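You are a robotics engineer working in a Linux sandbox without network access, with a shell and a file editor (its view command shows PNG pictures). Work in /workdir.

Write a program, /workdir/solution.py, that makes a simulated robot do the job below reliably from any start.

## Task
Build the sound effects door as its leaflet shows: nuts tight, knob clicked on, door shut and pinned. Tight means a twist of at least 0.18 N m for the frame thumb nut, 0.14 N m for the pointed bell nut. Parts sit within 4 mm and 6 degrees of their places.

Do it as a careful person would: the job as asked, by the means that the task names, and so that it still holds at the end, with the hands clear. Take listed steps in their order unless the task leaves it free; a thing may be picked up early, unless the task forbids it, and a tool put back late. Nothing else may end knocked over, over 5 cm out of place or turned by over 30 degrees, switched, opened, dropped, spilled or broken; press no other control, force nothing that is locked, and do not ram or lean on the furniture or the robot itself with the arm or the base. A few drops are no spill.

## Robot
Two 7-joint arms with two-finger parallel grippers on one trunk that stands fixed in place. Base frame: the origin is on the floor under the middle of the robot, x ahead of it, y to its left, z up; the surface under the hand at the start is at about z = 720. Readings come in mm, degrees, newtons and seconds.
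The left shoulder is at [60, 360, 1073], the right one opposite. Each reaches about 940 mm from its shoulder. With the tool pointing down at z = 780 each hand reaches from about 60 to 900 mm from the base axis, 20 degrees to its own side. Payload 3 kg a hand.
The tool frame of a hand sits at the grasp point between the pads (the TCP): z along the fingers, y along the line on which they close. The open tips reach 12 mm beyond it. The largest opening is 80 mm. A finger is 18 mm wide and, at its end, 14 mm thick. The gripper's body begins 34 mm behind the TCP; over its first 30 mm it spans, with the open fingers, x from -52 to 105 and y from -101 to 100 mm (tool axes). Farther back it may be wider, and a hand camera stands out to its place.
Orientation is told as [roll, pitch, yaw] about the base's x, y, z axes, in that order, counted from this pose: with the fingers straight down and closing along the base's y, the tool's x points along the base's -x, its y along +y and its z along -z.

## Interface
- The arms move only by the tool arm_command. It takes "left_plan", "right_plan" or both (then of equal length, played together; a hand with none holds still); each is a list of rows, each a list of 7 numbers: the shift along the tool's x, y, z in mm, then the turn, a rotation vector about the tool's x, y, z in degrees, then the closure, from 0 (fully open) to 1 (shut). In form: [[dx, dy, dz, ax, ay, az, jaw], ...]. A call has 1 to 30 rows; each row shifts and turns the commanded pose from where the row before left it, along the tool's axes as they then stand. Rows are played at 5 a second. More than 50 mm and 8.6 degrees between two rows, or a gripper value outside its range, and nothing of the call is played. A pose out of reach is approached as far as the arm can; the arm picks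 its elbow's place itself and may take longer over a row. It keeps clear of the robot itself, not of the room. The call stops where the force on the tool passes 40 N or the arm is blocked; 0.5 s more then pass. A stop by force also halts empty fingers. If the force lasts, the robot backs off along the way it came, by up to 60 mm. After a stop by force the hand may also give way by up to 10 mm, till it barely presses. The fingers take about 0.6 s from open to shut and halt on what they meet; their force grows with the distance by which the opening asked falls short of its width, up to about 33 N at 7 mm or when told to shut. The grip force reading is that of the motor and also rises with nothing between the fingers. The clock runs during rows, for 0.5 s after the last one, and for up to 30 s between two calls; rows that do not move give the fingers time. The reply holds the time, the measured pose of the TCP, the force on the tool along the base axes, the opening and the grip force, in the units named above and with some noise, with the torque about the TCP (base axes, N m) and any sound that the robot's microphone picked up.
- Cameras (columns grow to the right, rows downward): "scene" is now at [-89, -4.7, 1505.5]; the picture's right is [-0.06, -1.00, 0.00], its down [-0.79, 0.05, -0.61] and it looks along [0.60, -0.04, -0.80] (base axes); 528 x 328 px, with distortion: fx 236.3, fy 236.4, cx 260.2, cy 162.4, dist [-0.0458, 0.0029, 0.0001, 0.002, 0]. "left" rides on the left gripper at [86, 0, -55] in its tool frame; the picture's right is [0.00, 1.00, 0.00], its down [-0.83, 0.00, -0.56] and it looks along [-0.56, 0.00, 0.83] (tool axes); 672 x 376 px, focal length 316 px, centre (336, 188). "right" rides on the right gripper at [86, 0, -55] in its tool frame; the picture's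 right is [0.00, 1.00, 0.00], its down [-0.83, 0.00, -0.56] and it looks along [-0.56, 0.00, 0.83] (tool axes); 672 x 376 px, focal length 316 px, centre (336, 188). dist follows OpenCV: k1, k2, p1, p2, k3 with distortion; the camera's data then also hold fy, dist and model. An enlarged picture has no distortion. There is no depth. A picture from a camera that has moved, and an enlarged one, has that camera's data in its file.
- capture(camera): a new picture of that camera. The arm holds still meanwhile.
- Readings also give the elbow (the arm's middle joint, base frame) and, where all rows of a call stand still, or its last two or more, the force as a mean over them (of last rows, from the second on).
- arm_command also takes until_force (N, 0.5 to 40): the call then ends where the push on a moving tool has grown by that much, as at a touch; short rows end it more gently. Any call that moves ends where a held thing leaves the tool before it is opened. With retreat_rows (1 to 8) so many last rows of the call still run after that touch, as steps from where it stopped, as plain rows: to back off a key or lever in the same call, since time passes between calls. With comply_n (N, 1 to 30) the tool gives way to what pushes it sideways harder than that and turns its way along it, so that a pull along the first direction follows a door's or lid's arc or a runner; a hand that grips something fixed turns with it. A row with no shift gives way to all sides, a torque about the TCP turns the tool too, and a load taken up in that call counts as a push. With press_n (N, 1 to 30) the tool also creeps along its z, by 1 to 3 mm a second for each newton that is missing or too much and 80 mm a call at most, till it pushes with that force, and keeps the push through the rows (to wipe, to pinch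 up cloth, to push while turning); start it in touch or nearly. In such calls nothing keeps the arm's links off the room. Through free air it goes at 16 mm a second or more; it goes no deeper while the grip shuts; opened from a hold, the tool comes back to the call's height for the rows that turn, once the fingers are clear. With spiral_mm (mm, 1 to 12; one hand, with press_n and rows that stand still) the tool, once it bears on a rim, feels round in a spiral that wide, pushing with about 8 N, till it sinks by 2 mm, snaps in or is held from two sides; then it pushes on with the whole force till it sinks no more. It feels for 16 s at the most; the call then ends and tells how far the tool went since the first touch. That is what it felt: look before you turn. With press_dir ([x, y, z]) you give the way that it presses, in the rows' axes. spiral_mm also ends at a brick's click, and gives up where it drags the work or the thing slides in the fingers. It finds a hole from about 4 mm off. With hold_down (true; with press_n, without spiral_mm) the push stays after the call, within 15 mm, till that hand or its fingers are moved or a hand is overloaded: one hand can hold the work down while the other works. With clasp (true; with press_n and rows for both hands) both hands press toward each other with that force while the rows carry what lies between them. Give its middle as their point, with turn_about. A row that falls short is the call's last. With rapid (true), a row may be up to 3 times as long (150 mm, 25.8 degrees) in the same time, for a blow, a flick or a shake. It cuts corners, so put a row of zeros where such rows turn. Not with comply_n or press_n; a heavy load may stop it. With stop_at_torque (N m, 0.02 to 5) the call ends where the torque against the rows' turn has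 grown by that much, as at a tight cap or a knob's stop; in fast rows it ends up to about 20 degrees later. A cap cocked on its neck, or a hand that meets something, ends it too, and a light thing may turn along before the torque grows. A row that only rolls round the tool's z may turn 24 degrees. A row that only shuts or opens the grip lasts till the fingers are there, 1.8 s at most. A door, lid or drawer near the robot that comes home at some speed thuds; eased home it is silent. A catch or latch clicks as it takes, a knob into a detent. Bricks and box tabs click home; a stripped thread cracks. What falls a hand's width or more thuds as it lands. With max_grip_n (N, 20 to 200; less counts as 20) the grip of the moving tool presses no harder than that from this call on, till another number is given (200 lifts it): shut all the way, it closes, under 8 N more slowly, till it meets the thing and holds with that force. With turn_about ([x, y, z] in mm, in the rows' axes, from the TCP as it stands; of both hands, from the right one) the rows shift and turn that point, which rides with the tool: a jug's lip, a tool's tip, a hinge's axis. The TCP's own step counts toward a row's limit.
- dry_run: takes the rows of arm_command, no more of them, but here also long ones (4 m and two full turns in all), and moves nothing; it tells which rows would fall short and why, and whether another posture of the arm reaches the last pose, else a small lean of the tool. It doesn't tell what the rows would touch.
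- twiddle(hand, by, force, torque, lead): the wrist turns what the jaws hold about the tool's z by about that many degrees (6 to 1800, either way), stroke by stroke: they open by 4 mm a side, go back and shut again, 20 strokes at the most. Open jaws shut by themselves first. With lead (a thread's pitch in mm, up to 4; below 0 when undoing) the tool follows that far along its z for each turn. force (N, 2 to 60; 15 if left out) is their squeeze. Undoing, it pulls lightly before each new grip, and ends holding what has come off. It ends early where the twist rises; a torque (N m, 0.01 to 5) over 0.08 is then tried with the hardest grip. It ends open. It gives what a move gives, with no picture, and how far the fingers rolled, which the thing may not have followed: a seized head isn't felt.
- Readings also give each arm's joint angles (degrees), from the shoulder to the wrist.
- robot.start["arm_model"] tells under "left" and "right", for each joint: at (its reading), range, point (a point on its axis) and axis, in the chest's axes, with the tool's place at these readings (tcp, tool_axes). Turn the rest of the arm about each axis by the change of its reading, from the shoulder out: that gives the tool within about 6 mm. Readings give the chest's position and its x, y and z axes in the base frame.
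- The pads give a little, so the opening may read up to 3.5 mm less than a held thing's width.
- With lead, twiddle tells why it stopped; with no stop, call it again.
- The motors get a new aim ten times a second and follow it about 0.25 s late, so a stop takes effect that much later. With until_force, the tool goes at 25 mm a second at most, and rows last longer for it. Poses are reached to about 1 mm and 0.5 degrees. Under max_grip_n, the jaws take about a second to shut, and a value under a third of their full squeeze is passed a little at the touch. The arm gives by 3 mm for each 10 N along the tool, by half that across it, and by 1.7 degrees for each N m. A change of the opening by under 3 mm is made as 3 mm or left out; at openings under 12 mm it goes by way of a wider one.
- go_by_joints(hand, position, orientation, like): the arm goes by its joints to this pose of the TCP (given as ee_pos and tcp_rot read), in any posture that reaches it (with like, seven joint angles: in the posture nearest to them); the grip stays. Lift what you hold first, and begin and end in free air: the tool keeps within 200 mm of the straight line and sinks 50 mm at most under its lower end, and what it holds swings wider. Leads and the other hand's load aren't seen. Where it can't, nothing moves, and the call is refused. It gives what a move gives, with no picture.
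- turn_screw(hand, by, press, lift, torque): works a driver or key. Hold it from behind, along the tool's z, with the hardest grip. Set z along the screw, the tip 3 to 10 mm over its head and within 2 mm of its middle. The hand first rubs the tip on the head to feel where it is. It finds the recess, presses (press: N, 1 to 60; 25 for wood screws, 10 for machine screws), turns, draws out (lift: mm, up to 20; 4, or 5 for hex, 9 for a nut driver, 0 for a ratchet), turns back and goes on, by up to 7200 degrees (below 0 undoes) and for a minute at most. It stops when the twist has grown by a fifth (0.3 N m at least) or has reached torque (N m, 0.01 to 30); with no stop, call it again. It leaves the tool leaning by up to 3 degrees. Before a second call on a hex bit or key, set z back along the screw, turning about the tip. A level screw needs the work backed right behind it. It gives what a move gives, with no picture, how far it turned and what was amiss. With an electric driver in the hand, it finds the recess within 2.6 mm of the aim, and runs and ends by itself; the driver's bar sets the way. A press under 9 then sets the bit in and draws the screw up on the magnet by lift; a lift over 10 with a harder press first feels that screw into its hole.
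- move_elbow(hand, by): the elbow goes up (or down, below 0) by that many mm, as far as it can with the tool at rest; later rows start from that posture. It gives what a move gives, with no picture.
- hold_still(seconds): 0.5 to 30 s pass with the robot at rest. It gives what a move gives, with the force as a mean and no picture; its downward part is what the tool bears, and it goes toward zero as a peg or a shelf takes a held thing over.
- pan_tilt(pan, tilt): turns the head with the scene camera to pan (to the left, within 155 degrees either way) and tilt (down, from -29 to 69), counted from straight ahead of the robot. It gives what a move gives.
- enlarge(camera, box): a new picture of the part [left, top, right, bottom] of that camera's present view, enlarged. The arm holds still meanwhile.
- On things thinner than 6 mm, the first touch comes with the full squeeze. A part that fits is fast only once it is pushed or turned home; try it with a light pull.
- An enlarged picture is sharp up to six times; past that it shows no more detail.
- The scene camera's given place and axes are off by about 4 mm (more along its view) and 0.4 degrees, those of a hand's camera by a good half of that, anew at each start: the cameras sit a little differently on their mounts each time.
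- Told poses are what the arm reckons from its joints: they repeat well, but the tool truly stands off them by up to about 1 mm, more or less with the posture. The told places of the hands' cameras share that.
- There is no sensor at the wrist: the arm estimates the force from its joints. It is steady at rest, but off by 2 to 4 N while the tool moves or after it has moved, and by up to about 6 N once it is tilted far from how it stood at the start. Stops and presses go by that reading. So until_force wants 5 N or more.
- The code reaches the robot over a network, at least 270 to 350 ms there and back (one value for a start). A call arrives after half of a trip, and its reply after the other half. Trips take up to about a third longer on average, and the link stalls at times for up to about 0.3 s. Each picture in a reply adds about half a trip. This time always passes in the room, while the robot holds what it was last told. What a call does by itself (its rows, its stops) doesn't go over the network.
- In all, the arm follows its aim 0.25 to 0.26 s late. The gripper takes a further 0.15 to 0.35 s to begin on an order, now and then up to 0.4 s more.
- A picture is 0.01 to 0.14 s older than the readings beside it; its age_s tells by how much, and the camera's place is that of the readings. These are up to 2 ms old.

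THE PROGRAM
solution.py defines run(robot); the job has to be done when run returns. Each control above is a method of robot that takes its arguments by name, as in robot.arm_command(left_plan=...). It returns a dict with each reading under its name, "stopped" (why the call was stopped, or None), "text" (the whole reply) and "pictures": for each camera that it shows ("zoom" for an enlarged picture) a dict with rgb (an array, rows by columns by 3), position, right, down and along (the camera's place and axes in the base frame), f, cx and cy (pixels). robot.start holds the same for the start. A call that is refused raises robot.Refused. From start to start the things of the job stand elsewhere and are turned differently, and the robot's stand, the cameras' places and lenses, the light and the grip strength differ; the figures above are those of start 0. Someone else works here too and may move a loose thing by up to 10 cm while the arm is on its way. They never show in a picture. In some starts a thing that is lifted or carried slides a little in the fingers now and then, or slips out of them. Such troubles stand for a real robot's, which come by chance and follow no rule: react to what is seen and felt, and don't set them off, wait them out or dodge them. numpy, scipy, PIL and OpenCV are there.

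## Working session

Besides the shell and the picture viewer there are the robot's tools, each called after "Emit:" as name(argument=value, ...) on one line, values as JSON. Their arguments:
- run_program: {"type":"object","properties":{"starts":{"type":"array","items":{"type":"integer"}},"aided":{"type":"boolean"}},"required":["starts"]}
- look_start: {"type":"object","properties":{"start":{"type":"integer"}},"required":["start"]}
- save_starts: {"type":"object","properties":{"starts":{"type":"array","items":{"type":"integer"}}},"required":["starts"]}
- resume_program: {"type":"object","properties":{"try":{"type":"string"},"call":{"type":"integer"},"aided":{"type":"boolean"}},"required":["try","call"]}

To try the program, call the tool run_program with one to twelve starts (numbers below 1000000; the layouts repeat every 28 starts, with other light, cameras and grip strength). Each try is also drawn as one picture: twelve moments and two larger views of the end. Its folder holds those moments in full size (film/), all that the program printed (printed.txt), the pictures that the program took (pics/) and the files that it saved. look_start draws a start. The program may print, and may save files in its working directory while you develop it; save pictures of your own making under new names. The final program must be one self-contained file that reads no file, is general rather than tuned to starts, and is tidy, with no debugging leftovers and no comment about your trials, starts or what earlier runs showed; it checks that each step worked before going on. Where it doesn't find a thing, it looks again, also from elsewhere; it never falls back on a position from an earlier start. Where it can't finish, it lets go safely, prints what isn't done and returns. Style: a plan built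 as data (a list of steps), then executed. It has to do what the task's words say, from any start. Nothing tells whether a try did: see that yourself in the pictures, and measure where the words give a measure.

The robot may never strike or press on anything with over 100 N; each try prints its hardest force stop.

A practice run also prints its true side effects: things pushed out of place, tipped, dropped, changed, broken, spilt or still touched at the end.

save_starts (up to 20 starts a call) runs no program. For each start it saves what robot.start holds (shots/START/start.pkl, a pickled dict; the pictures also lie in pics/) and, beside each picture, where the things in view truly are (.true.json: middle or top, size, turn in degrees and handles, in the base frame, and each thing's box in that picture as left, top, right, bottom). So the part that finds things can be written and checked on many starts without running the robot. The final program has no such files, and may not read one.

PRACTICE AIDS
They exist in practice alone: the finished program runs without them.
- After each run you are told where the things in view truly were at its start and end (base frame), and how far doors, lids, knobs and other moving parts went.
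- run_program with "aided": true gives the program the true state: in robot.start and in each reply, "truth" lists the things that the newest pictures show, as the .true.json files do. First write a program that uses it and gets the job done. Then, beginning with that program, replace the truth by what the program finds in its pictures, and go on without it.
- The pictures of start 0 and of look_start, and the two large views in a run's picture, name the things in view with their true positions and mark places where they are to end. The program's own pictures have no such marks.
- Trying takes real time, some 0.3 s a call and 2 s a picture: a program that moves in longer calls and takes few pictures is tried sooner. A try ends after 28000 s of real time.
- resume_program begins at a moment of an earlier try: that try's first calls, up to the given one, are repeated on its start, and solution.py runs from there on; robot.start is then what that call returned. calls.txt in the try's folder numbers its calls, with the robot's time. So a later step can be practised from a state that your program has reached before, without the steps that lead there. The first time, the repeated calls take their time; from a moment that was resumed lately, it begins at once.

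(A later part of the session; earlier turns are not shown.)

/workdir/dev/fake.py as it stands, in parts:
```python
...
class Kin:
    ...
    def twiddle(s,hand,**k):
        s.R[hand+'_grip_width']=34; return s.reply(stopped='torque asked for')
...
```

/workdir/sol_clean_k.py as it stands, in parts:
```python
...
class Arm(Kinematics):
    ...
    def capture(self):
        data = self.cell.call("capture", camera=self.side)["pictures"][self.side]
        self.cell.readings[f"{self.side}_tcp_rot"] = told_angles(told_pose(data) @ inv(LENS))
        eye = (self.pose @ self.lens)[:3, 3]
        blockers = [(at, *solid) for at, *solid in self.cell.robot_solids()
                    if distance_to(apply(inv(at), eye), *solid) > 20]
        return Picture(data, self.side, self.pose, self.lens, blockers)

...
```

View /workdir/runs/040_start175/film.png

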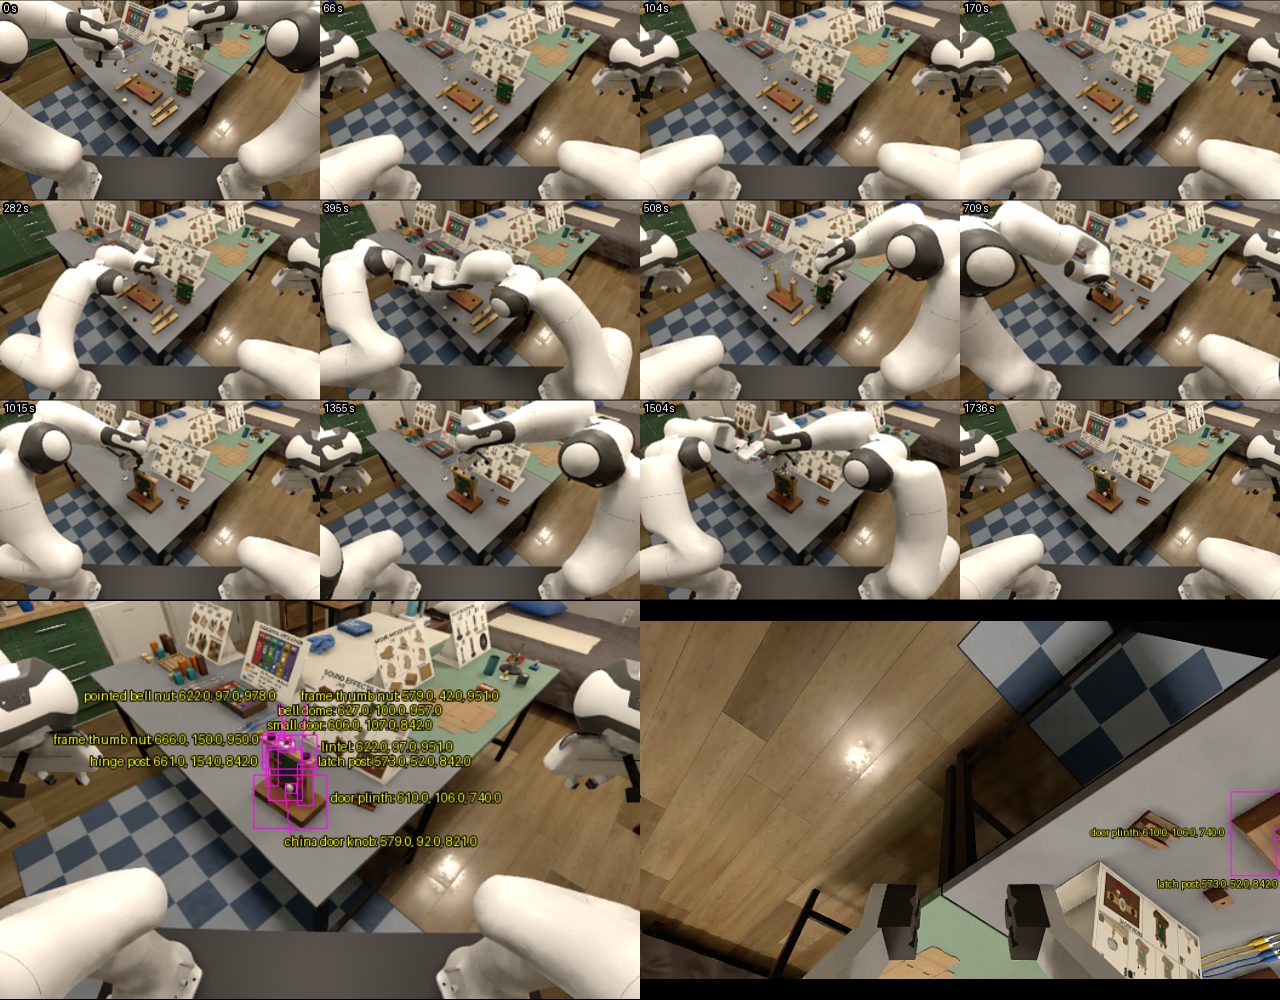

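```bash
cd /workdir; ls runs/040_start175 runs/040_start175/film; ls runs/040_start175/pics | tail -22; grep -n "DOME\|dome" src/30_parts* | head -30
```

```text
runs/040_start175:
calls.txt
film
film.png
pics
printed.txt
solution.py

runs/040_start175/film:
00_0s.png
01_66s.png
02_104s.png
03_170s.png
04_282s.png
05_395s.png
06_508s.png
07_709s.png
08_1015s.png
09_1355s.png
10_1504s.png
11_1736s.png
542_right.json
542_right.png
543_zoom.json
543_zoom.png
544_left.json
544_left.png
545_zoom.json
545_zoom.png
548_right.json
548_right.png
549_zoom.json
549_zoom.png
550_left.json
550_left.png
551_zoom.json
551_zoom.png
573_right.json
573_right.png
574_zoom.json
574_zoom.png
575_left.json
575_left.png
16:DOME_SEAT, DOME_HEIGHT = 23.0, 18.4
66:def dome_shape():
89:    "dome": dome_shape(),
98:ROUND = ("thumb nut", "bell nut", "dome", "knob", "pin")
120:    "dome": (Z, -Z),
```

```bash
cd /workdir; ls runs/040_start175/pics | grep png | sort -n | tail -30 | tr '\n' ' '; sed -n 60,76p src/30_parts*; sed -n 1,30p src/30_parts*; tail -90 runs/040_start175/calls.txt | awk '{printf "%s:%s:%s ",$1,$2,$4}'
```

```text
498_zoom.png 504_left.png 505_zoom.png 506_right.png 507_zoom.png 510_left.png 511_zoom.png 512_right.png 513_zoom.png 516_right.png 517_zoom.png 523_left.png 524_zoom.png 525_right.png 526_zoom.png 531_right.png 532_zoom.png 537_right.png 538_zoom.png 542_right.png 543_zoom.png 544_left.png 545_zoom.png 548_right.png 549_zoom.png 550_left.png 551_zoom.png 573_right.png 574_zoom.png 575_left.png     for x in (-SOCKET_X, SOCKET_X):
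        shape.ring(3.8, LINTEL_HEIGHT, at=shift(x, 0, 0))
    shape.lathe([(6.8, LINTEL_HEIGHT), (6.8, PILLAR_TOP - 1), (5.8, PILLAR_TOP)])
    return shape.lathe([(3, PILLAR_TOP), (3, BELL_STUD_TOP - 1.5), (2, BELL_STUD_TOP)]).ring(2, BELL_STUD_TOP)


def dome_shape():
    shape = Shape().lathe([(25, 0), (25, 9.2), (21.1, 14.8), (11.9, 18.4)]).ring(25, 9.2, (1, 0), (0.8, 0.6))
    return shape.ring(11.9, 18.4).ring(3.1, 18.4, crease=2.0)


def rest_shape():
    shape = Shape().box((-40, -30, 0), (40, 30, 7.2), 0.7)
    return shape.box((-40, -16.6, 7), (40, -6.85, 23.6), 0.7).box((-40, 6.85, 7), (40, 16.6, 23.6), 0.7)


def leaflet_shape():


# ---------------------------------------------------------------- the kit

SOCKET_X, SOCKET_Y = 70.0, 16.1
PLINTH_HEIGHT, POST_HEIGHT, TENON_LENGTH, STUD_TOP = 40.0, 165.2, 32.0, 195.2
PINTLE = np.array([6.0, -22.5, 23.8])
KNUCKLE = np.array([-63.3, -14.55, 20.15])
HINGE_SPACING = 94.35
LATCH_EYE = np.array([-4.0, -27.9, 96.15])
HASP_EYE = np.array([66.35, -19.95, 101.5])
SPINDLE = shift(30.8, -7.85, 58.15) @ turn(X, 90)
DOOR_BACK = 13.85
DOOR_HEIGHT, LINTEL_HEIGHT, PILLAR_TOP, BELL_STUD_TOP = 157.0, 17.8, 39.3, 53.0
PIN_SHANK, PIN_LENGTH = 26.1, 42.0
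DOME_SEAT, DOME_HEIGHT = 23.0, 18.4
LEAFLET_PAGE = shift(0, -94.2, 0) @ turn(X, -28.8)


def plinth_shape():
    shape = Shape().box((-115, -62.5, -38), (115, 62.5, 0), 1.4).outline((-45.1, -52.05, 0.5), (45.1, -21.9, 0.5))
    for x in (-SOCKET_X, SOCKET_X):
        shape.outline((x - 10, SOCKET_Y - 10, 0), (x + 10, SOCKET_Y + 10, 0))
    return shape


def post_shape():
    shape = Shape().box((-14, -14, 0), (14, 14, POST_HEIGHT), 1.0)
    shape.box((-9.9, -9.9, -TENON_LENGTH), (9.9, 9.9, 1), 1.0)
    return shape.lathe([(2.9, POST_HEIGHT), (2.9, STUD_TOP - 1.5), (1.7, STUD_TOP)])
435:1354.6:arm_command 436:1355.0:capture 437:1355.6:enlarge 438:1356.1:capture 439:1366.6:arm_command 440:1368.2:arm_command 441:1374.7:arm_command 442:1375.0:capture 443:1375.5:enlarge 444:1379.3:arm_command 445:1381.5:arm_command 446:1383.6:arm_command 447:1386.6:arm_command 448:1386.9:capture 449:1387.4:enlarge 450:1392.4:arm_command 451:1399.3:arm_command 452:1400.3:arm_command 453:1402.0:go_by_joints 454:1403.6:go_by_joints 455:1403.9:capture 456:1404.4:enlarge 457:1404.9:capture 458:1405.3:enlarge 459:1409.0:arm_command 460:1411.2:arm_command 461:1411.5:capture 462:1412.0:enlarge 463:1412.6:capture 464:1413.0:enlarge 465:1420.3:arm_command 466:1422.1:arm_command 467:1422.4:capture 468:1422.9:enlarge 469:1427.9:arm_command 470:1432.3:arm_command 471:1434.5:arm_command 472:1438.4:arm_command 473:1438.7:capture 474:1439.2:enlarge 475:1439.7:capture 476:1440.2:enlarge 477:1448.8:arm_command 478:1455.8:arm_command 479:1457.0:arm_command 480:1463.7:arm_command 481:1464.0:capture 482:1464.5:enlarge 483:1468.2:arm_command 484:1470.4:arm_command 485:1472.0:arm_command 486:1475.0:arm_command 487:1475.4:capture 488:1475.9:enlarge 489:1482.5:arm_command 490:1484.4:go_by_joints 491:1489.7:arm_command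 492:1490.0:capture 493:1490.5:enlarge 494:1491.0:capture 495:1491.5:enlarge 496:1495.7:arm_command 497:1497.9:arm_command 498:1498.2:capture 499:1498.7:enlarge 500:1499.2:capture 501:1499.7:enlarge 502:1504.0:arm_command 503:1506.5:arm_command 504:1508.1:arm_command 505:1513.4:arm_command 506:1514.4:arm_command 507:1553.6:twiddle 508:1554.6:arm_command 509:1594.2:twiddle 510:1595.2:arm_command 511:1634.6:twiddle 512:1635.6:arm_command 513:1677.4:twiddle 514:1678.8:arm_command 515:1694.6:twiddle 516:1695.6:arm_command 517:1717.2:twiddle 518:1718.4:arm_command 519:1722.2:arm_command 520:1722.5:capture 521:1723.0:enlarge 522:1723.5:capture 523:1734.8:arm_command 524:1735.9:arm_command 
```

```bash
cd /workdir; mkdir -p v; python3 - <<'E'
import cv2,numpy as np
def sheet(run,ids,out,cols=3):
    import glob
    ims=[]
    for i in ids:
        f=glob.glob(f'/workdir/runs/{run}/pics/{i:03d}_*.png')[0]
        im=cv2.imread(f); im=cv2.resize(im,(560,314)); cv2.putText(im,str(i),(5,20),0,0.7,(0,255,255),2); ims.append(im)
    while len(ims)%cols: ims.append(np.zeros_like(ims[0]))
    cv2.imwrite(out,np.vstack([np.hstack(ims[i:i+cols]) for i in range(0,len(ims),cols)]))
sheet('040_start175',[511,513,517,524,526,543,545,549,551,573,574,575],'/workdir/v/a.png')
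E
```

```text
(no output)
```

View /workdir/v/a.png

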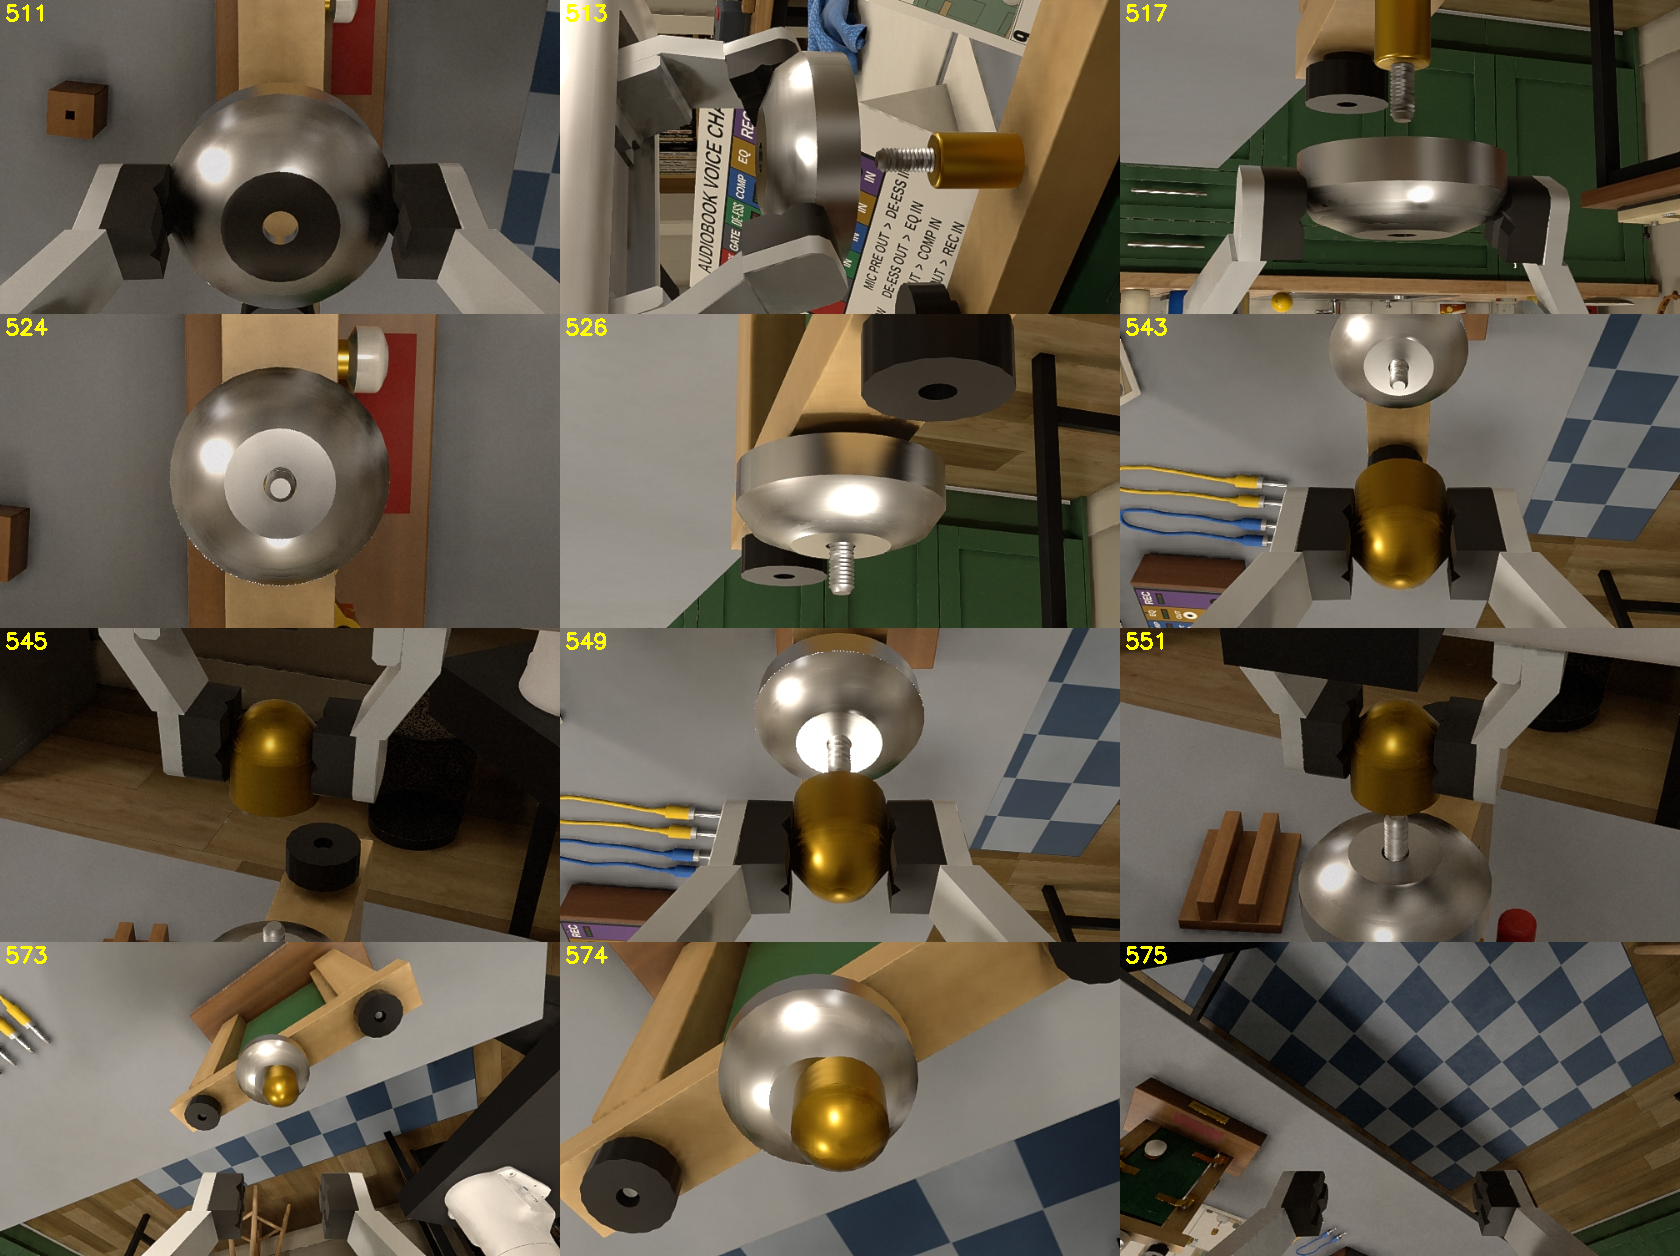

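```bash
cd /workdir; cat > solution.py <<'E'
import numpy as np
def run(robot):
    def yaw(tag):
        r=robot.capture(camera='scene')
        print(tag,[(t['name'][:9],t['yaw'],t['centre']) for t in r['truth'] if 'bell' in t['name'] or 'lintel' in t['name']])
    s=robot.start
    print({k:s[k] for k in s if k in('right_ee_pos','right_tcp_rot','right_ft_force','right_ft_torque','stopped','fingers rolled','strokes','right_grip_width')})
    yaw('begin')
E
```

```text
(no output)
```

Emit:
resume_program(try="040_start175", call=513, aided=true)

```text
start 175: the program ran to its end; ended at 1678 s after 1 calls; force stops 0; side effects: none; picture: runs/041_start175/film.png
truly, at the start (base frame, mm): door plinth middle [610.0, 106.0, 740.0], turned -129.0 degrees; hinge post middle [712.0, 230.0, 741.0], turned -130.0 degrees; latch post middle [424.0, -43.0, 745.0], turned -139.0 degrees; small door middle [597.0, -156.0, 806.0], turned -118.0 degrees; lintel middle [481.0, -17.0, 746.0], turned -43.0 degrees; bell dome middle [837.0, 286.0, 729.0], turned -133.0 degrees; locking pin middle [719.0, -22.0, 727.0], turned -37.0 degrees; china door knob middle [527.0, 229.0, 733.0], turned 59.0 degrees; frame thumb nut middle [823.0, 102.0, 727.0], turned -120.0 degrees; frame thumb nut middle [443.0, 155.0, 727.0], turned -54.0 degrees; pointed bell nut middle [710.0, -91.0, 731.0], turned -38.0 degrees; slotted door rest middle [608.0, -160.0, 732.0], turned -118.0 degrees; door leaflet middle [897.0, -136.0, 853.0], turned -130.0 degrees; pin block middle [788.0, 46.0, 735.0], turned -135.0 degrees
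truly, at the end (base frame, mm): door plinth middle [610.0, 106.0, 740.0], turned -129.0 degrees; hinge post middle [661.0, 154.0, 842.0], turned -129.0 degrees; latch post middle [573.0, 52.0, 842.0], turned -129.0 degrees; small door middle [605.0, 107.0, 842.0], turned -130.0 degrees; lintel middle [622.0, 97.0, 952.0], turned 51.0 degrees; bell dome middle [626.0, 100.0, 957.0], turned 177.0 degrees; locking pin middle [558.0, 63.0, 859.0], turned 54.0 degrees; china door knob middle [579.0, 92.0, 821.0], turned 51.0 degrees; frame thumb nut middle [578.0, 42.0, 951.0], turned -88.0 degrees; frame thumb nut middle [666.0, 150.0, 951.0], turned -7.0 degrees; pointed bell nut middle [622.0, 97.0, 978.0], turned 45.0 degrees; pin block middle [788.0, 46.0, 735.0], turned -135.0 degrees; slotted door rest middle [608.0, -160.0, 732.0], turned -118.0 degrees; door leaflet middle [897.0, -136.0, 853.0], turned -130.0 degrees
{'stopped': None, 'right_ee_pos': [621.6, 97.6, 982.1], 'right_tcp_rot': [0.2, 0.3, 50.1], 'right_ft_force': [-0.1, 0.4, 2.1], 'right_ft_torque': [-0.02, 0.16, 0.15], 'right_grip_width': 33.0, 'fingers rolled': 540.0, 'strokes': 5}
begin [('lintel', 51.0, [622.0, 97.0, 952.0]), ('bell dome', 177.0, [626.0, 100.0, 957.0]), ('pointed b', 45.0, [622.0, 97.0, 978.0])]
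```

Emit:
resume_program(try="040_start175", call=515, aided=true)

```text
start 175: the program ran to its end; ended at 1695 s after 1 calls; force stops 0; side effects: none; picture: runs/042_start175/film.png
truly, at the start (base frame, mm): door plinth middle [610.0, 106.0, 740.0], turned -129.0 degrees; hinge post middle [712.0, 230.0, 741.0], turned -130.0 degrees; latch post middle [424.0, -43.0, 745.0], turned -139.0 degrees; small door middle [597.0, -156.0, 806.0], turned -118.0 degrees; lintel middle [481.0, -17.0, 746.0], turned -43.0 degrees; bell dome middle [837.0, 286.0, 729.0], turned -133.0 degrees; locking pin middle [719.0, -22.0, 727.0], turned -37.0 degrees; china door knob middle [527.0, 229.0, 733.0], turned 59.0 degrees; frame thumb nut middle [823.0, 102.0, 727.0], turned -120.0 degrees; frame thumb nut middle [443.0, 155.0, 727.0], turned -54.0 degrees; pointed bell nut middle [710.0, -91.0, 731.0], turned -38.0 degrees; slotted door rest middle [608.0, -160.0, 732.0], turned -118.0 degrees; door leaflet middle [897.0, -136.0, 853.0], turned -130.0 degrees; pin block middle [788.0, 46.0, 735.0], turned -135.0 degrees
truly, at the end (base frame, mm): door plinth middle [610.0, 106.0, 740.0], turned -129.0 degrees; hinge post middle [661.0, 154.0, 842.0], turned -129.0 degrees; latch post middle [573.0, 52.0, 842.0], turned -129.0 degrees; small door middle [606.0, 107.0, 842.0], turned -130.0 degrees; lintel middle [622.0, 97.0, 951.0], turned 51.0 degrees; bell dome middle [627.0, 100.0, 957.0], turned 177.0 degrees; locking pin middle [558.0, 63.0, 859.0], turned 54.0 degrees; china door knob middle [579.0, 92.0, 821.0], turned 50.0 degrees; frame thumb nut middle [579.0, 42.0, 951.0], turned -88.0 degrees; frame thumb nut middle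 [666.0, 150.0, 950.0], turned -7.0 degrees; pointed bell nut middle [622.0, 97.0, 978.0], turned -68.0 degrees; pin block middle [788.0, 46.0, 735.0], turned -135.0 degrees; slotted door rest middle [608.0, -160.0, 732.0], turned -118.0 degrees; door leaflet middle [897.0, -136.0, 853.0], turned -130.0 degrees
{'stopped': 'the twist at the wrist rose to the torque asked for', 'right_ee_pos': [621.8, 97.3, 983.0], 'right_tcp_rot': [-0.2, -0.3, -68.9], 'right_ft_force': [1.9, 1.2, -0.2], 'right_ft_torque': [-0.07, 0.2, 0.02], 'right_grip_width': 33.7, 'fingers rolled': 83.0, 'strokes': 3}
begin [('lintel', 51.0, [622.0, 97.0, 951.0]), ('bell dome', 177.0, [627.0, 100.0, 957.0]), ('pointed b', -68.0, [622.0, 97.0, 978.0])]
```

```bash
cd /workdir; cat > solution.py <<'E'
import numpy as np
def run(robot):
    def yaw(tag):
        r=robot.capture(camera='scene')
        print(tag,[(t['name'][:9],t['yaw'],t['centre']) for t in r['truth'] if 'bell' in t['name'] or 'lintel' in t['name']])
    s=robot.start
    print({k:s[k] for k in s if k in('right_ee_pos','right_tcp_rot','right_ft_force','right_ft_torque','stopped','fingers rolled','strokes','right_grip_width')})
    yaw('begin')
    for i in range(6):
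        r=robot.twiddle(hand='right',by=90,lead=1.0,torque=0.196,force=60); print(r['stopped'],r.get('fingers rolled'),r['right_ee_pos'],r['right_ft_force']); yaw('  ')
E
```

```text
(no output)
```

Emit:
resume_program(try="040_start175", call=512, aided=true)

```text
start 175: the program ran to its end; ended at 1734 s after 13 calls; force stops 0; side effects: none; picture: runs/043_start175/film.png
truly, at the start (base frame, mm): door plinth middle [610.0, 106.0, 740.0], turned -129.0 degrees; hinge post middle [712.0, 230.0, 741.0], turned -130.0 degrees; latch post middle [424.0, -43.0, 745.0], turned -139.0 degrees; small door middle [597.0, -156.0, 806.0], turned -118.0 degrees; lintel middle [481.0, -17.0, 746.0], turned -43.0 degrees; bell dome middle [837.0, 286.0, 729.0], turned -133.0 degrees; locking pin middle [719.0, -22.0, 727.0], turned -37.0 degrees; china door knob middle [527.0, 229.0, 733.0], turned 59.0 degrees; frame thumb nut middle [823.0, 102.0, 727.0], turned -120.0 degrees; frame thumb nut middle [443.0, 155.0, 727.0], turned -54.0 degrees; pointed bell nut middle [710.0, -91.0, 731.0], turned -38.0 degrees; slotted door rest middle [608.0, -160.0, 732.0], turned -118.0 degrees; door leaflet middle [897.0, -136.0, 853.0], turned -130.0 degrees; pin block middle [788.0, 46.0, 735.0], turned -135.0 degrees
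truly, at the end (base frame, mm): door plinth middle [610.0, 106.0, 740.0], turned -129.0 degrees; hinge post middle [661.0, 154.0, 842.0], turned -129.0 degrees; latch post middle [573.0, 52.0, 842.0], turned -129.0 degrees; small door middle [606.0, 107.0, 842.0], turned -130.0 degrees; lintel middle [622.0, 96.0, 952.0], turned 51.0 degrees; bell dome middle [627.0, 99.0, 957.0], turned 177.0 degrees; locking pin middle [558.0, 63.0, 859.0], turned 54.0 degrees; china door knob middle [579.0, 92.0, 821.0], turned 50.0 degrees; frame thumb nut middle [579.0, 42.0, 951.0], turned -88.0 degrees; frame thumb nut middle [666.0, 150.0, 951.0], turned -7.0 degrees; pointed bell nut middle [622.0, 96.0, 978.0], turned 47.0 degrees; pin block middle [788.0, 46.0, 735.0], turned -135.0 degrees; slotted door rest middle [608.0, -160.0, 732.0], turned -118.0 degrees; door leaflet middle [897.0, -136.0, 853.0], turned -130.0 degrees
{'stopped': None, 'right_ee_pos': [622.6, 98.0, 984.5], 'right_tcp_rot': [0.1, 0.4, 50.6], 'right_ft_force': [-0.7, -0.2, 1.5], 'right_ft_torque': [-0.04, 0.15, 0.07], 'right_grip_width': 33.0}
begin [('lintel', 51.0, [622.0, 97.0, 952.0]), ('bell dome', 177.0, [626.0, 100.0, 957.0]), ('pointed b', -133.0, [622.0, 97.0, 979.0])]
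None 90.0 [622.0, 97.4, 984.4] [-0.6, 0.3, 0.2]
   [('lintel', 51.0, [622.0, 97.0, 952.0]), ('bell dome', 177.0, [626.0, 100.0, 957.0]), ('pointed b', 138.0, [622.0, 97.0, 979.0])]
None 90.0 [622.1, 96.5, 984.1] [-0.8, 0.6, 0.8]
   [('lintel', 51.0, [622.0, 97.0, 952.0]), ('bell dome', 177.0, [627.0, 100.0, 957.0]), ('pointed b', 48.0, [622.0, 97.0, 979.0])]
None 90.0 [622.3, 97.0, 983.6] [-0.4, 0.7, 1.7]
   [('lintel', 51.0, [622.0, 97.0, 951.0]), ('bell dome', 177.0, [627.0, 100.0, 957.0]), ('pointed b', -42.0, [622.0, 97.0, 979.0])]
None 90.0 [622.6, 96.2, 983.9] [1.5, -0.5, 2.0]
   [('lintel', 51.0, [622.0, 97.0, 951.0]), ('bell dome', 177.0, [627.0, 100.0, 957.0]), ('pointed b', -132.0, [622.0, 97.0, 978.0])]
None 90.0 [622.1, 97.0, 984.1] [0.2, 0.7, 1.4]
   [('lintel', 51.0, [622.0, 97.0, 952.0]), ('bell dome', 177.0, [627.0, 99.0, 957.0]), ('pointed b', 138.0, [622.0, 97.0, 978.0])]
None 90.0 [622.0, 96.8, 983.7] [0.5, 0.6, 0.5]
   [('lintel', 51.0, [622.0, 96.0, 952.0]), ('bell dome', 177.0, [627.0, 99.0, 957.0]), ('pointed b', 47.0, [622.0, 96.0, 978.0])]
```

```bash
cd /workdir; cat > solution.py <<'E'
import numpy as np
def run(robot):
    def yaw(tag):
        r=robot.capture(camera='scene')
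        print(tag,[(t['name'][:9],t['yaw'],t['centre']) for t in r['truth'] if 'bell' in t['name'] or 'lintel' in t['name']])
    s=robot.start
    print({k:s[k] for k in s if k in('right_ee_pos','right_tcp_rot','right_ft_force','right_ft_torque','stopped','fingers rolled','strokes','right_grip_width')})
    yaw('begin')
    for i in range(3):
        r=robot.twiddle(hand='right',by=540,lead=1.0,torque=0.196,force=15); print(r['stopped'],r.get('fingers rolled'),r['right_ee_pos'],r['right_ft_force']); yaw('  ')
E
```

```text
(no output)
```

Emit:
resume_program(try="040_start175", call=506, aided=true)

```text
start 175: the program ran to its end; ended at 1634 s after 7 calls; force stops 0; side effects: none; picture: runs/044_start175/film.png
truly, at the start (base frame, mm): door plinth middle [610.0, 106.0, 740.0], turned -129.0 degrees; hinge post middle [712.0, 230.0, 741.0], turned -130.0 degrees; latch post middle [424.0, -43.0, 745.0], turned -139.0 degrees; small door middle [597.0, -156.0, 806.0], turned -118.0 degrees; lintel middle [481.0, -17.0, 746.0], turned -43.0 degrees; bell dome middle [837.0, 286.0, 729.0], turned -133.0 degrees; locking pin middle [719.0, -22.0, 727.0], turned -37.0 degrees; china door knob middle [527.0, 229.0, 733.0], turned 59.0 degrees; frame thumb nut middle [823.0, 102.0, 727.0], turned -120.0 degrees; frame thumb nut middle [443.0, 155.0, 727.0], turned -54.0 degrees; pointed bell nut middle [710.0, -91.0, 731.0], turned -38.0 degrees; slotted door rest middle [608.0, -160.0, 732.0], turned -118.0 degrees; door leaflet middle [897.0, -136.0, 853.0], turned -130.0 degrees; pin block middle [788.0, 46.0, 735.0], turned -135.0 degrees
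truly, at the end (base frame, mm): door plinth middle [610.0, 106.0, 740.0], turned -129.0 degrees; hinge post middle [661.0, 154.0, 842.0], turned -129.0 degrees; latch post middle [573.0, 52.0, 842.0], turned -129.0 degrees; small door middle [606.0, 107.0, 842.0], turned -130.0 degrees; lintel middle [622.0, 97.0, 952.0], turned 51.0 degrees; bell dome middle [623.0, 97.0, 957.0], turned -172.0 degrees; locking pin middle [558.0, 63.0, 859.0], turned 53.0 degrees; china door knob middle [579.0, 92.0, 821.0], turned 50.0 degrees; frame thumb nut middle [579.0, 42.0, 951.0], turned -88.0 degrees; frame thumb nut middle [666.0, 150.0, 950.0], turned -7.0 degrees; pointed bell nut middle [622.0, 97.0, 979.0], turned -130.0 degrees; pin block middle [788.0, 46.0, 735.0], turned -135.0 degrees; slotted door rest middle [608.0, -160.0, 732.0], turned -118.0 degrees; door leaflet middle [897.0, -136.0, 853.0], turned -130.0 degrees
{'stopped': None, 'right_ee_pos': [621.8, 97.0, 989.3], 'right_tcp_rot': [-0.2, 0.1, 51.4], 'right_ft_force': [0.7, -0.6, 0.7], 'right_ft_torque': [-0.05, 0.19, 0.01], 'right_grip_width': 31.0}
begin [('lintel', 51.0, [622.0, 97.0, 952.0]), ('bell dome', -172.0, [623.0, 97.0, 957.0]), ('pointed b', 47.0, [622.0, 97.0, 984.0])]
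None 540.0 [622.4, 97.4, 987.9] [-1.0, -2.9, 0.0]
   [('lintel', 51.0, [622.0, 97.0, 952.0]), ('bell dome', -172.0, [623.0, 97.0, 957.0]), ('pointed b', -135.0, [622.0, 97.0, 982.0])]
None 540.0 [622.0, 97.2, 986.2] [0.9, -1.5, 1.1]
   [('lintel', 51.0, [622.0, 97.0, 952.0]), ('bell dome', -172.0, [623.0, 97.0, 957.0]), ('pointed b', 48.0, [622.0, 97.0, 981.0])]
None 540.0 [621.6, 97.2, 984.6] [-0.2, -0.3, 0.9]
   [('lintel', 51.0, [622.0, 97.0, 952.0]), ('bell dome', -172.0, [623.0, 97.0, 957.0]), ('pointed b', -130.0, [622.0, 97.0, 979.0])]
```

```bash
cd /workdir; cat > solution.py <<'E'
import numpy as np
def run(robot):
    s=robot.start
    print({k:s[k] for k in s if k in('right_ee_pos','right_tcp_rot','right_ft_force','right_ft_torque','stopped','fingers rolled','strokes','right_grip_width')})
    r=robot.capture(camera='scene')
    print([(t['name'][:9],t['yaw'],t['centre']) for t in r['truth'] if 'bell' in t['name'] or 'lintel' in t['name']])
E
```

```text
(no output)
```

Emit:
resume_program(try="040_start175", call=509, aided=true)

```text
start 175: the program ran to its end; ended at 1595 s after 1 calls; force stops 0; side effects: none; picture: runs/045_start175/film.png
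truly, at the start (base frame, mm): door plinth middle [610.0, 106.0, 740.0], turned -129.0 degrees; hinge post middle [712.0, 230.0, 741.0], turned -130.0 degrees; latch post middle [424.0, -43.0, 745.0], turned -139.0 degrees; small door middle [597.0, -156.0, 806.0], turned -118.0 degrees; lintel middle [481.0, -17.0, 746.0], turned -43.0 degrees; bell dome middle [837.0, 286.0, 729.0], turned -133.0 degrees; locking pin middle [719.0, -22.0, 727.0], turned -37.0 degrees; china door knob middle [527.0, 229.0, 733.0], turned 59.0 degrees; frame thumb nut middle [823.0, 102.0, 727.0], turned -120.0 degrees; frame thumb nut middle [443.0, 155.0, 727.0], turned -54.0 degrees; pointed bell nut middle [710.0, -91.0, 731.0], turned -38.0 degrees; slotted door rest middle [608.0, -160.0, 732.0], turned -118.0 degrees; door leaflet middle [897.0, -136.0, 853.0], turned -130.0 degrees; pin block middle [788.0, 46.0, 735.0], turned -135.0 degrees
truly, at the end (base frame, mm): door plinth middle [610.0, 106.0, 740.0], turned -129.0 degrees; hinge post middle [661.0, 154.0, 842.0], turned -129.0 degrees; latch post middle [573.0, 52.0, 842.0], turned -129.0 degrees; small door middle [606.0, 107.0, 842.0], turned -130.0 degrees; lintel middle [622.0, 97.0, 952.0], turned 51.0 degrees; bell dome middle [623.0, 97.0, 957.0], turned -172.0 degrees; locking pin middle [559.0, 63.0, 859.0], turned 53.0 degrees; china door knob middle [579.0, 92.0, 821.0], turned 50.0 degrees; frame thumb nut middle [579.0, 42.0, 951.0], turned -88.0 degrees; frame thumb nut middle [666.0, 150.0, 950.0], turned -7.0 degrees; pointed bell nut middle [622.0, 97.0, 981.0], turned 47.0 degrees; pin block middle [788.0, 46.0, 735.0], turned -135.0 degrees; slotted door rest middle [608.0, -160.0, 732.0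], turned -118.0 degrees; door leaflet middle [897.0, -136.0, 853.0], turned -130.0 degrees
{'stopped': None, 'right_ee_pos': [622.0, 96.8, 986.2], 'right_tcp_rot': [-0.3, 0.5, 50.8], 'right_ft_force': [0.1, -1.2, 2.2], 'right_ft_torque': [0.15, 0.04, -0.04], 'right_grip_width': 34.0, 'fingers rolled': 540.0, 'strokes': 5}
[('lintel', 51.0, [622.0, 97.0, 952.0]), ('bell dome', -172.0, [623.0, 97.0, 957.0]), ('pointed b', 47.0, [622.0, 97.0, 981.0])]
```

Emit:
resume_program(try="040_start175", call=511, aided=true)

```text
start 175: the program ran to its end; ended at 1635 s after 1 calls; force stops 0; side effects: none; picture: runs/046_start175/film.png
truly, at the start (base frame, mm): door plinth middle [610.0, 106.0, 740.0], turned -129.0 degrees; hinge post middle [712.0, 230.0, 741.0], turned -130.0 degrees; latch post middle [424.0, -43.0, 745.0], turned -139.0 degrees; small door middle [597.0, -156.0, 806.0], turned -118.0 degrees; lintel middle [481.0, -17.0, 746.0], turned -43.0 degrees; bell dome middle [837.0, 286.0, 729.0], turned -133.0 degrees; locking pin middle [719.0, -22.0, 727.0], turned -37.0 degrees; china door knob middle [527.0, 229.0, 733.0], turned 59.0 degrees; frame thumb nut middle [823.0, 102.0, 727.0], turned -120.0 degrees; frame thumb nut middle [443.0, 155.0, 727.0], turned -54.0 degrees; pointed bell nut middle [710.0, -91.0, 731.0], turned -38.0 degrees; slotted door rest middle [608.0, -160.0, 732.0], turned -118.0 degrees; door leaflet middle [897.0, -136.0, 853.0], turned -130.0 degrees; pin block middle [788.0, 46.0, 735.0], turned -135.0 degrees
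truly, at the end (base frame, mm): door plinth middle [610.0, 106.0, 740.0], turned -129.0 degrees; hinge post middle [661.0, 154.0, 842.0], turned -129.0 degrees; latch post middle [573.0, 52.0, 842.0], turned -129.0 degrees; small door middle [605.0, 107.0, 842.0], turned -130.0 degrees; lintel middle [622.0, 97.0, 952.0], turned 51.0 degrees; bell dome middle [626.0, 100.0, 957.0], turned 177.0 degrees; locking pin middle [558.0, 64.0, 860.0], turned 55.0 degrees; china door knob middle [579.0, 92.0, 821.0], turned 51.0 degrees; frame thumb nut middle [578.0, 43.0, 951.0], turned -88.0 degrees; frame thumb nut middle [666.0, 150.0, 951.0], turned -7.0 degrees; pointed bell nut middle [622.0, 97.0, 979.0], turned -133.0 degrees; pin block middle [788.0, 46.0, 735.0], turned -135.0 degrees; slotted door rest middle [608.0, -160.0, 732.0], turned -118.0 degrees; door leaflet middle [897.0, -136.0, 853.0], turned -130.0 degrees
{'stopped': None, 'right_ee_pos': [621.4, 97.7, 984.4], 'right_tcp_rot': [0.1, 0.4, 50.6], 'right_ft_force': [-0.6, 0.3, 0.3], 'right_ft_torque': [-0.03, 0.13, -0.08], 'right_grip_width': 33.0, 'fingers rolled': 540.0, 'strokes': 5}
[('lintel', 51.0, [622.0, 97.0, 952.0]), ('bell dome', 177.0, [626.0, 100.0, 957.0]), ('pointed b', -133.0, [622.0, 97.0, 979.0])]
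```

```bash
cd /workdir; cat src/55_grips*; sed -n 76,135p src/30_parts*
```

```text
# ---------------------------------------------------------------- ways to hold a part

NUT_LEAN = 6


class Grip:
    """A pose of the tool in a part's frame, with the openings on the part and clear of it."""

    def __init__(self, tool, width, cost):
        self.tool, self.width, self.opening, self.cost = tool, width, width + 9, cost
        self.tilt = angle_between(tool[:3, 2], -Z)
        self.fits = True    # whether the part may be fitted in this grip


def holds(point, closing, width, tilts, cost=0.0, untilted=-Z):
    """Pads round a point and closing along a line, with the tool tilted about that line (0 is from the top)."""
    found = []
    for tilt, side in itertools.product(tilts, (1, -1)):
        along, across = apply(turn(closing, tilt), untilted), side * closing
        pads = frame(np.array([np.cross(across, along), across, along]).T, point)
        found.append(Grip(pads @ shift(0, 0, -PAD_MIDDLE), width, cost))
    return found


def tip_drop(tilt):
    """How far the fingertips' lowest corner lies under the middle of the pads."""
    return 8.5 * abs(np.cos(np.radians(tilt))) + 8.75 * abs(np.sin(np.radians(tilt)))


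def upright_holds(width, tips, tilts=(0, 14, 25, 35, 45, 53)):
    """Holds on a round part that keep the fingertips so high over its foot; the last ones reach a little farther."""
    cases = [(0, tilt, tilt / 200) for tilt in tilts] + [(6.5, 45, 1.2)]
    return [grip for back, tilt, cost in cases
            for grip in holds((back, 0, tips + tip_drop(tilt)), Y, width, [tilt], cost)]


def nut_holds(width, tips):
    """A nut can still be turned by a tool that leans a little, if no upright one reaches it."""
    return upright_holds(width, tips) + holds((0, 0, tips + tip_drop(NUT_LEAN)), Y, width, [NUT_LEAN], 2.5)


def post_holds(x, y, width, middle):
    return (holds((x, y, 151), X, width, range(-120, 121, 15))
            + holds((x, y, middle), X, width, (70, 90, 110), 0.1)
            + holds((0, -1, -17), X, 20, (90, 105, 120, 135), 0.4))


def pin_holds():
    found = holds((0, 0, 42), Y, 13.7, (0, 10, 20), 0.1)
    for tilt in (40, 50, 65, 90, 115, 130):
        found += holds((tip_drop(90 - tilt) - 4.8, 0, 35), Y, 13.7, [tilt])
    for tilt in (65, 90, 115):
        found += holds((tip_drop(90 - tilt) - 4.8, 0, 14), Y, 5.9, [tilt], 0.3)
    for tilt in (0, 20, -20, 40, -40):
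        found += holds((tip_drop(tilt) - 4.8, 0, PIN_LENGTH / 2), Z, PIN_LENGTH, [tilt], 0.8, -X)
    return found


HOLDS = {
    "hinge post": post_holds(0, -1, 28, 75),
    "latch post": post_holds(-4.55, 1, 37, 45),
    "door": holds((0, 0, 146), Y, 12, (0, 15, 30, -15, -30)),
    "lintel": [grip for x in (36, -36, 52, -52, 87, -87) for tilt in (0, 20, -20)
               for grip in holds((x, 0, 3 + tip_drop(tilt)), Y, 28, [tilt], abs(x) / 300 + abs(tilt) / 200)],
    "thumb nut": nut_holds(25.5, 3.5),
    "bell nut": nut_holds(21.5, 3.0),
    "dome": upright_holds(50, 2.0),
    "knob": upright_holds(27, 9.0),
    "pin": pin_holds(),
}
SWING_HOLDS = [grip for x, z in ((0, 158), (25, 158), (0, 150))     # high ones keep the palm over the posts' studs
               for grip in holds((x, 0, z), Y, 12, (0, 15, 30, -15, -30))]


PINCHES = {  # where else a part can be pinched: the point, the line of closing and the width
    "hinge post": [((0, 0, z), line, width) for z in (151, 75) for line, width in ((Y, 28), (unit(X - Y), 38.6))],
    "latch post": [(point, line, width) for z in (151, 45)
                   for point, line, width in (((-4.55, 1, z), X, 37), ((0, 0, z), Y, 28))],
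    "door": [(KNUCKLE + (-1.5, 0, 5.5 + low), Z, 11) for low in (0, HINGE_SPACING)] + [(HASP_EYE - 3.5 * Z, Z, 7)],
    "lintel": [((x, 0, 9), line, width) for x in (36, -36, 87, -87) for line, width in ((Y, 28), (Z, LINTEL_HEIGHT))],
    "thumb nut": [((0, 0, 9.6), Y, 25.5), ((0, 0, 7.5), Z, 15)],
    "bell nut": [((0, 0, 8), Y, 21.5), ((0, 0, 11.75), Z, 23.5)],
    "dome": [((0, 0, 4), Y, 50)],
    "knob": [((0, 0, 18), Y, 27), ((0, 0, 13.25), Z, 26.5)],
    "pin": [((0, 0, 33), Y, 13.7)],
}


def fallen_holds(kind):
    """Holds from above for each way in which a part can come to lie, with the fingertips clear of the table."""
    found = []
    for rest, (point, line, width) in itertools.product(RESTS[kind], PINCHES[kind]):
        slope = abs(rest[2, :3] @ line)
        if slope < 0.4 and rest is not LAID_OUT[kind]:
            up = unit(np.cross(np.cross(line, rest[2, :3]), line))
            depth = apply(rest, point)[2] - 2.5 - slope * (width / 2 + 19)
            for tilt in (0, 22, -22, 45, -45):
                pads = point + max(tip_drop(tilt) - depth, -2) * up
                found += holds(pads, line, width, [tilt], 1 + abs(tilt) / 200, -up)
    if kind == "door":
        found += holds((0, 0, 11), Y, 12, (180, 150, 210), 1) + holds((-42, 0, 70), Y, 12, (-90, -120, -60), 1)
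    for grip in found:
        grip.fits = False
    return found


def hands_of(grips, spin=np.eye(4), back=0.0, closed=False):
    tools = spin @ np.array([grip.tool for grip in grips]) @ shift(0, 0, -back)
    return hand_solids(tools, [grip.width if closed else grip.opening for grip in grips])


@functools.cache
def grips_for(kind):
    """All grips on a kind of part in which only the pads touch it; those that bring it up to the camera cost more."""
    grips, room = HOLDS[kind] + fallen_holds(kind), Room(skin(SHAPES[kind].solids, 2.5))
    for grip in grips:
        grip.cost += 2 * (room.tree.query((grip.tool @ LENS)[:3, 3])[0] < 25)
    return [grip for grip, clear in zip(grips, room.clearance(hands_of(grips), table=False)) if clear > 2.5]


@functools.cache
def partners(kind, first):
    """The grips in which a second hand can take a part from the first, with the part's spin between them."""
    stages = (40, False), (0, False), (0, True)
    room = Room(skin([solid for stage in stages for solid in single(hands_of([first], np.eye(4), *stage))], 4.0))
    found = {}
    for spin in [turn(Z, angle) for angle in ((180, 90, 0) if kind in ROUND else (0,))]:
        clear = np.array([room.clearance(hands_of(grips_for(kind), spin, *stage), 8, False) for stage in stages]).T
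        found |= {grip: spin for grip, free in zip(grips_for(kind), clear) if np.all(free > (4, 3.5, 1.9))}
    return found
def leaflet_shape():
    shape = Shape().box((-210, 0, 0), (210, 2, 300), at=LEAFLET_PAGE).box((65, -0.1, 12), (190, 0, 81), at=LEAFLET_PAGE)
    return shape.box((-200, 0, 0), (200, 2, 262), at=shift(0, 94, 0) @ turn(X, 10), edges=False)


SHAPES = {
    "plinth": plinth_shape(),
    "hinge post": hinge_post_shape(),
    "latch post": latch_post_shape(),
    "door": door_shape(),
    "lintel": lintel_shape(),
    "thumb nut": Shape().lathe([(7.7, 0), (7.7, 4.2)]).lathe([(12.9, 4.2), (12.9, 15)]).ring(3.05, 15),
    "bell nut": Shape().lathe([(10.75, 0), (10.75, 14.2), (6.7, 20.4), (0.9, 23.5)]),
    "dome": dome_shape(),
    "knob": Shape().lathe([(7.9, 0), (7.9, 12)]).lathe([(10, 12), (13.45, 13.7), (13.45, 22.5), (12.9, 23.8),
                                                        (8.2, 26.5)]),
    "pin": Shape().lathe([(1.4, 0), (2.95, 4), (2.95, PIN_SHANK)]).lathe([(6.87, PIN_SHANK), (6.87, 40.7),
                                                                          (5.6, PIN_LENGTH)]),
    "door rest": rest_shape(),
    "pin block": Shape().box((-18, -18, 0), (18, 18, 30), 1.0).outline((-3.3, -3.3, 30), (3.3, 3.3, 30)),
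    "leaflet": leaflet_shape(),
}
ROUND = ("thumb nut", "bell nut", "dome", "knob", "pin")


def resting(kind, up):
    """A part's pose over the spot of the table on which it rests with this direction up."""
    turned, edges = align(up, Z), SHAPES[kind].edges
    points = apply(turned, np.vstack([edges[:, :3] + edges[:, 12:13] * edges[:, i:i + 3] for i in (6, 9)]))
    low, high = points.min(axis=0), points.max(axis=0)
    return shift(-(low[0] + high[0]) / 2, -(low[1] + high[1]) / 2, -low[2]) @ turned


def on_table(x, y, yaw):
    return shift(x, y, TABLE_Z) @ turn(Z, yaw)


STABLE_UPS = {  # the directions that can point up as a part lies on a level top, the usual one first
    "hinge post": (-Y, X, -X, (0.69, 0.72, 0)),
    "latch post": (-Y, -X, (0.93, 0.36, 0), (0, 0.98, 0.21)),
    "door": (-Y, (0.05, 1, 0)),
    "lintel": (Z, Y, (0.34, 0, -0.94)),
    "thumb nut": (Z, -Z, X),
    "bell nut": (Z, X, (0.84, 0, -0.55)),
    "dome": (Z, -Z),
    "knob": (Z, -Z, X, (0.93, 0, 0.38)),
    "pin": (X, -Z),
}
RESTS = {kind: [resting(kind, up) for up in ups] for kind, ups in STABLE_UPS.items()}
LAID_OUT = ({kind: RESTS.get(kind, [np.eye(4)])[0] for kind in SHAPES}
            | {"plinth": shift(0, 0, PLINTH_HEIGHT), "door": shift(0, 0, 8)})


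class Thing:
    """A part of the kit, or something that stands beside it."""

    def __init__(self, name, kind):
        self.name, self.kind, self.shape = name, kind, SHAPES[kind]
        self.skin = skin(self.shape.solids, 10.0 if kind == "leaflet" else 4.0)
        self.size, self.centre = np.ptp(self.skin, axis=0).max(), self.skin.mean(axis=0)
```

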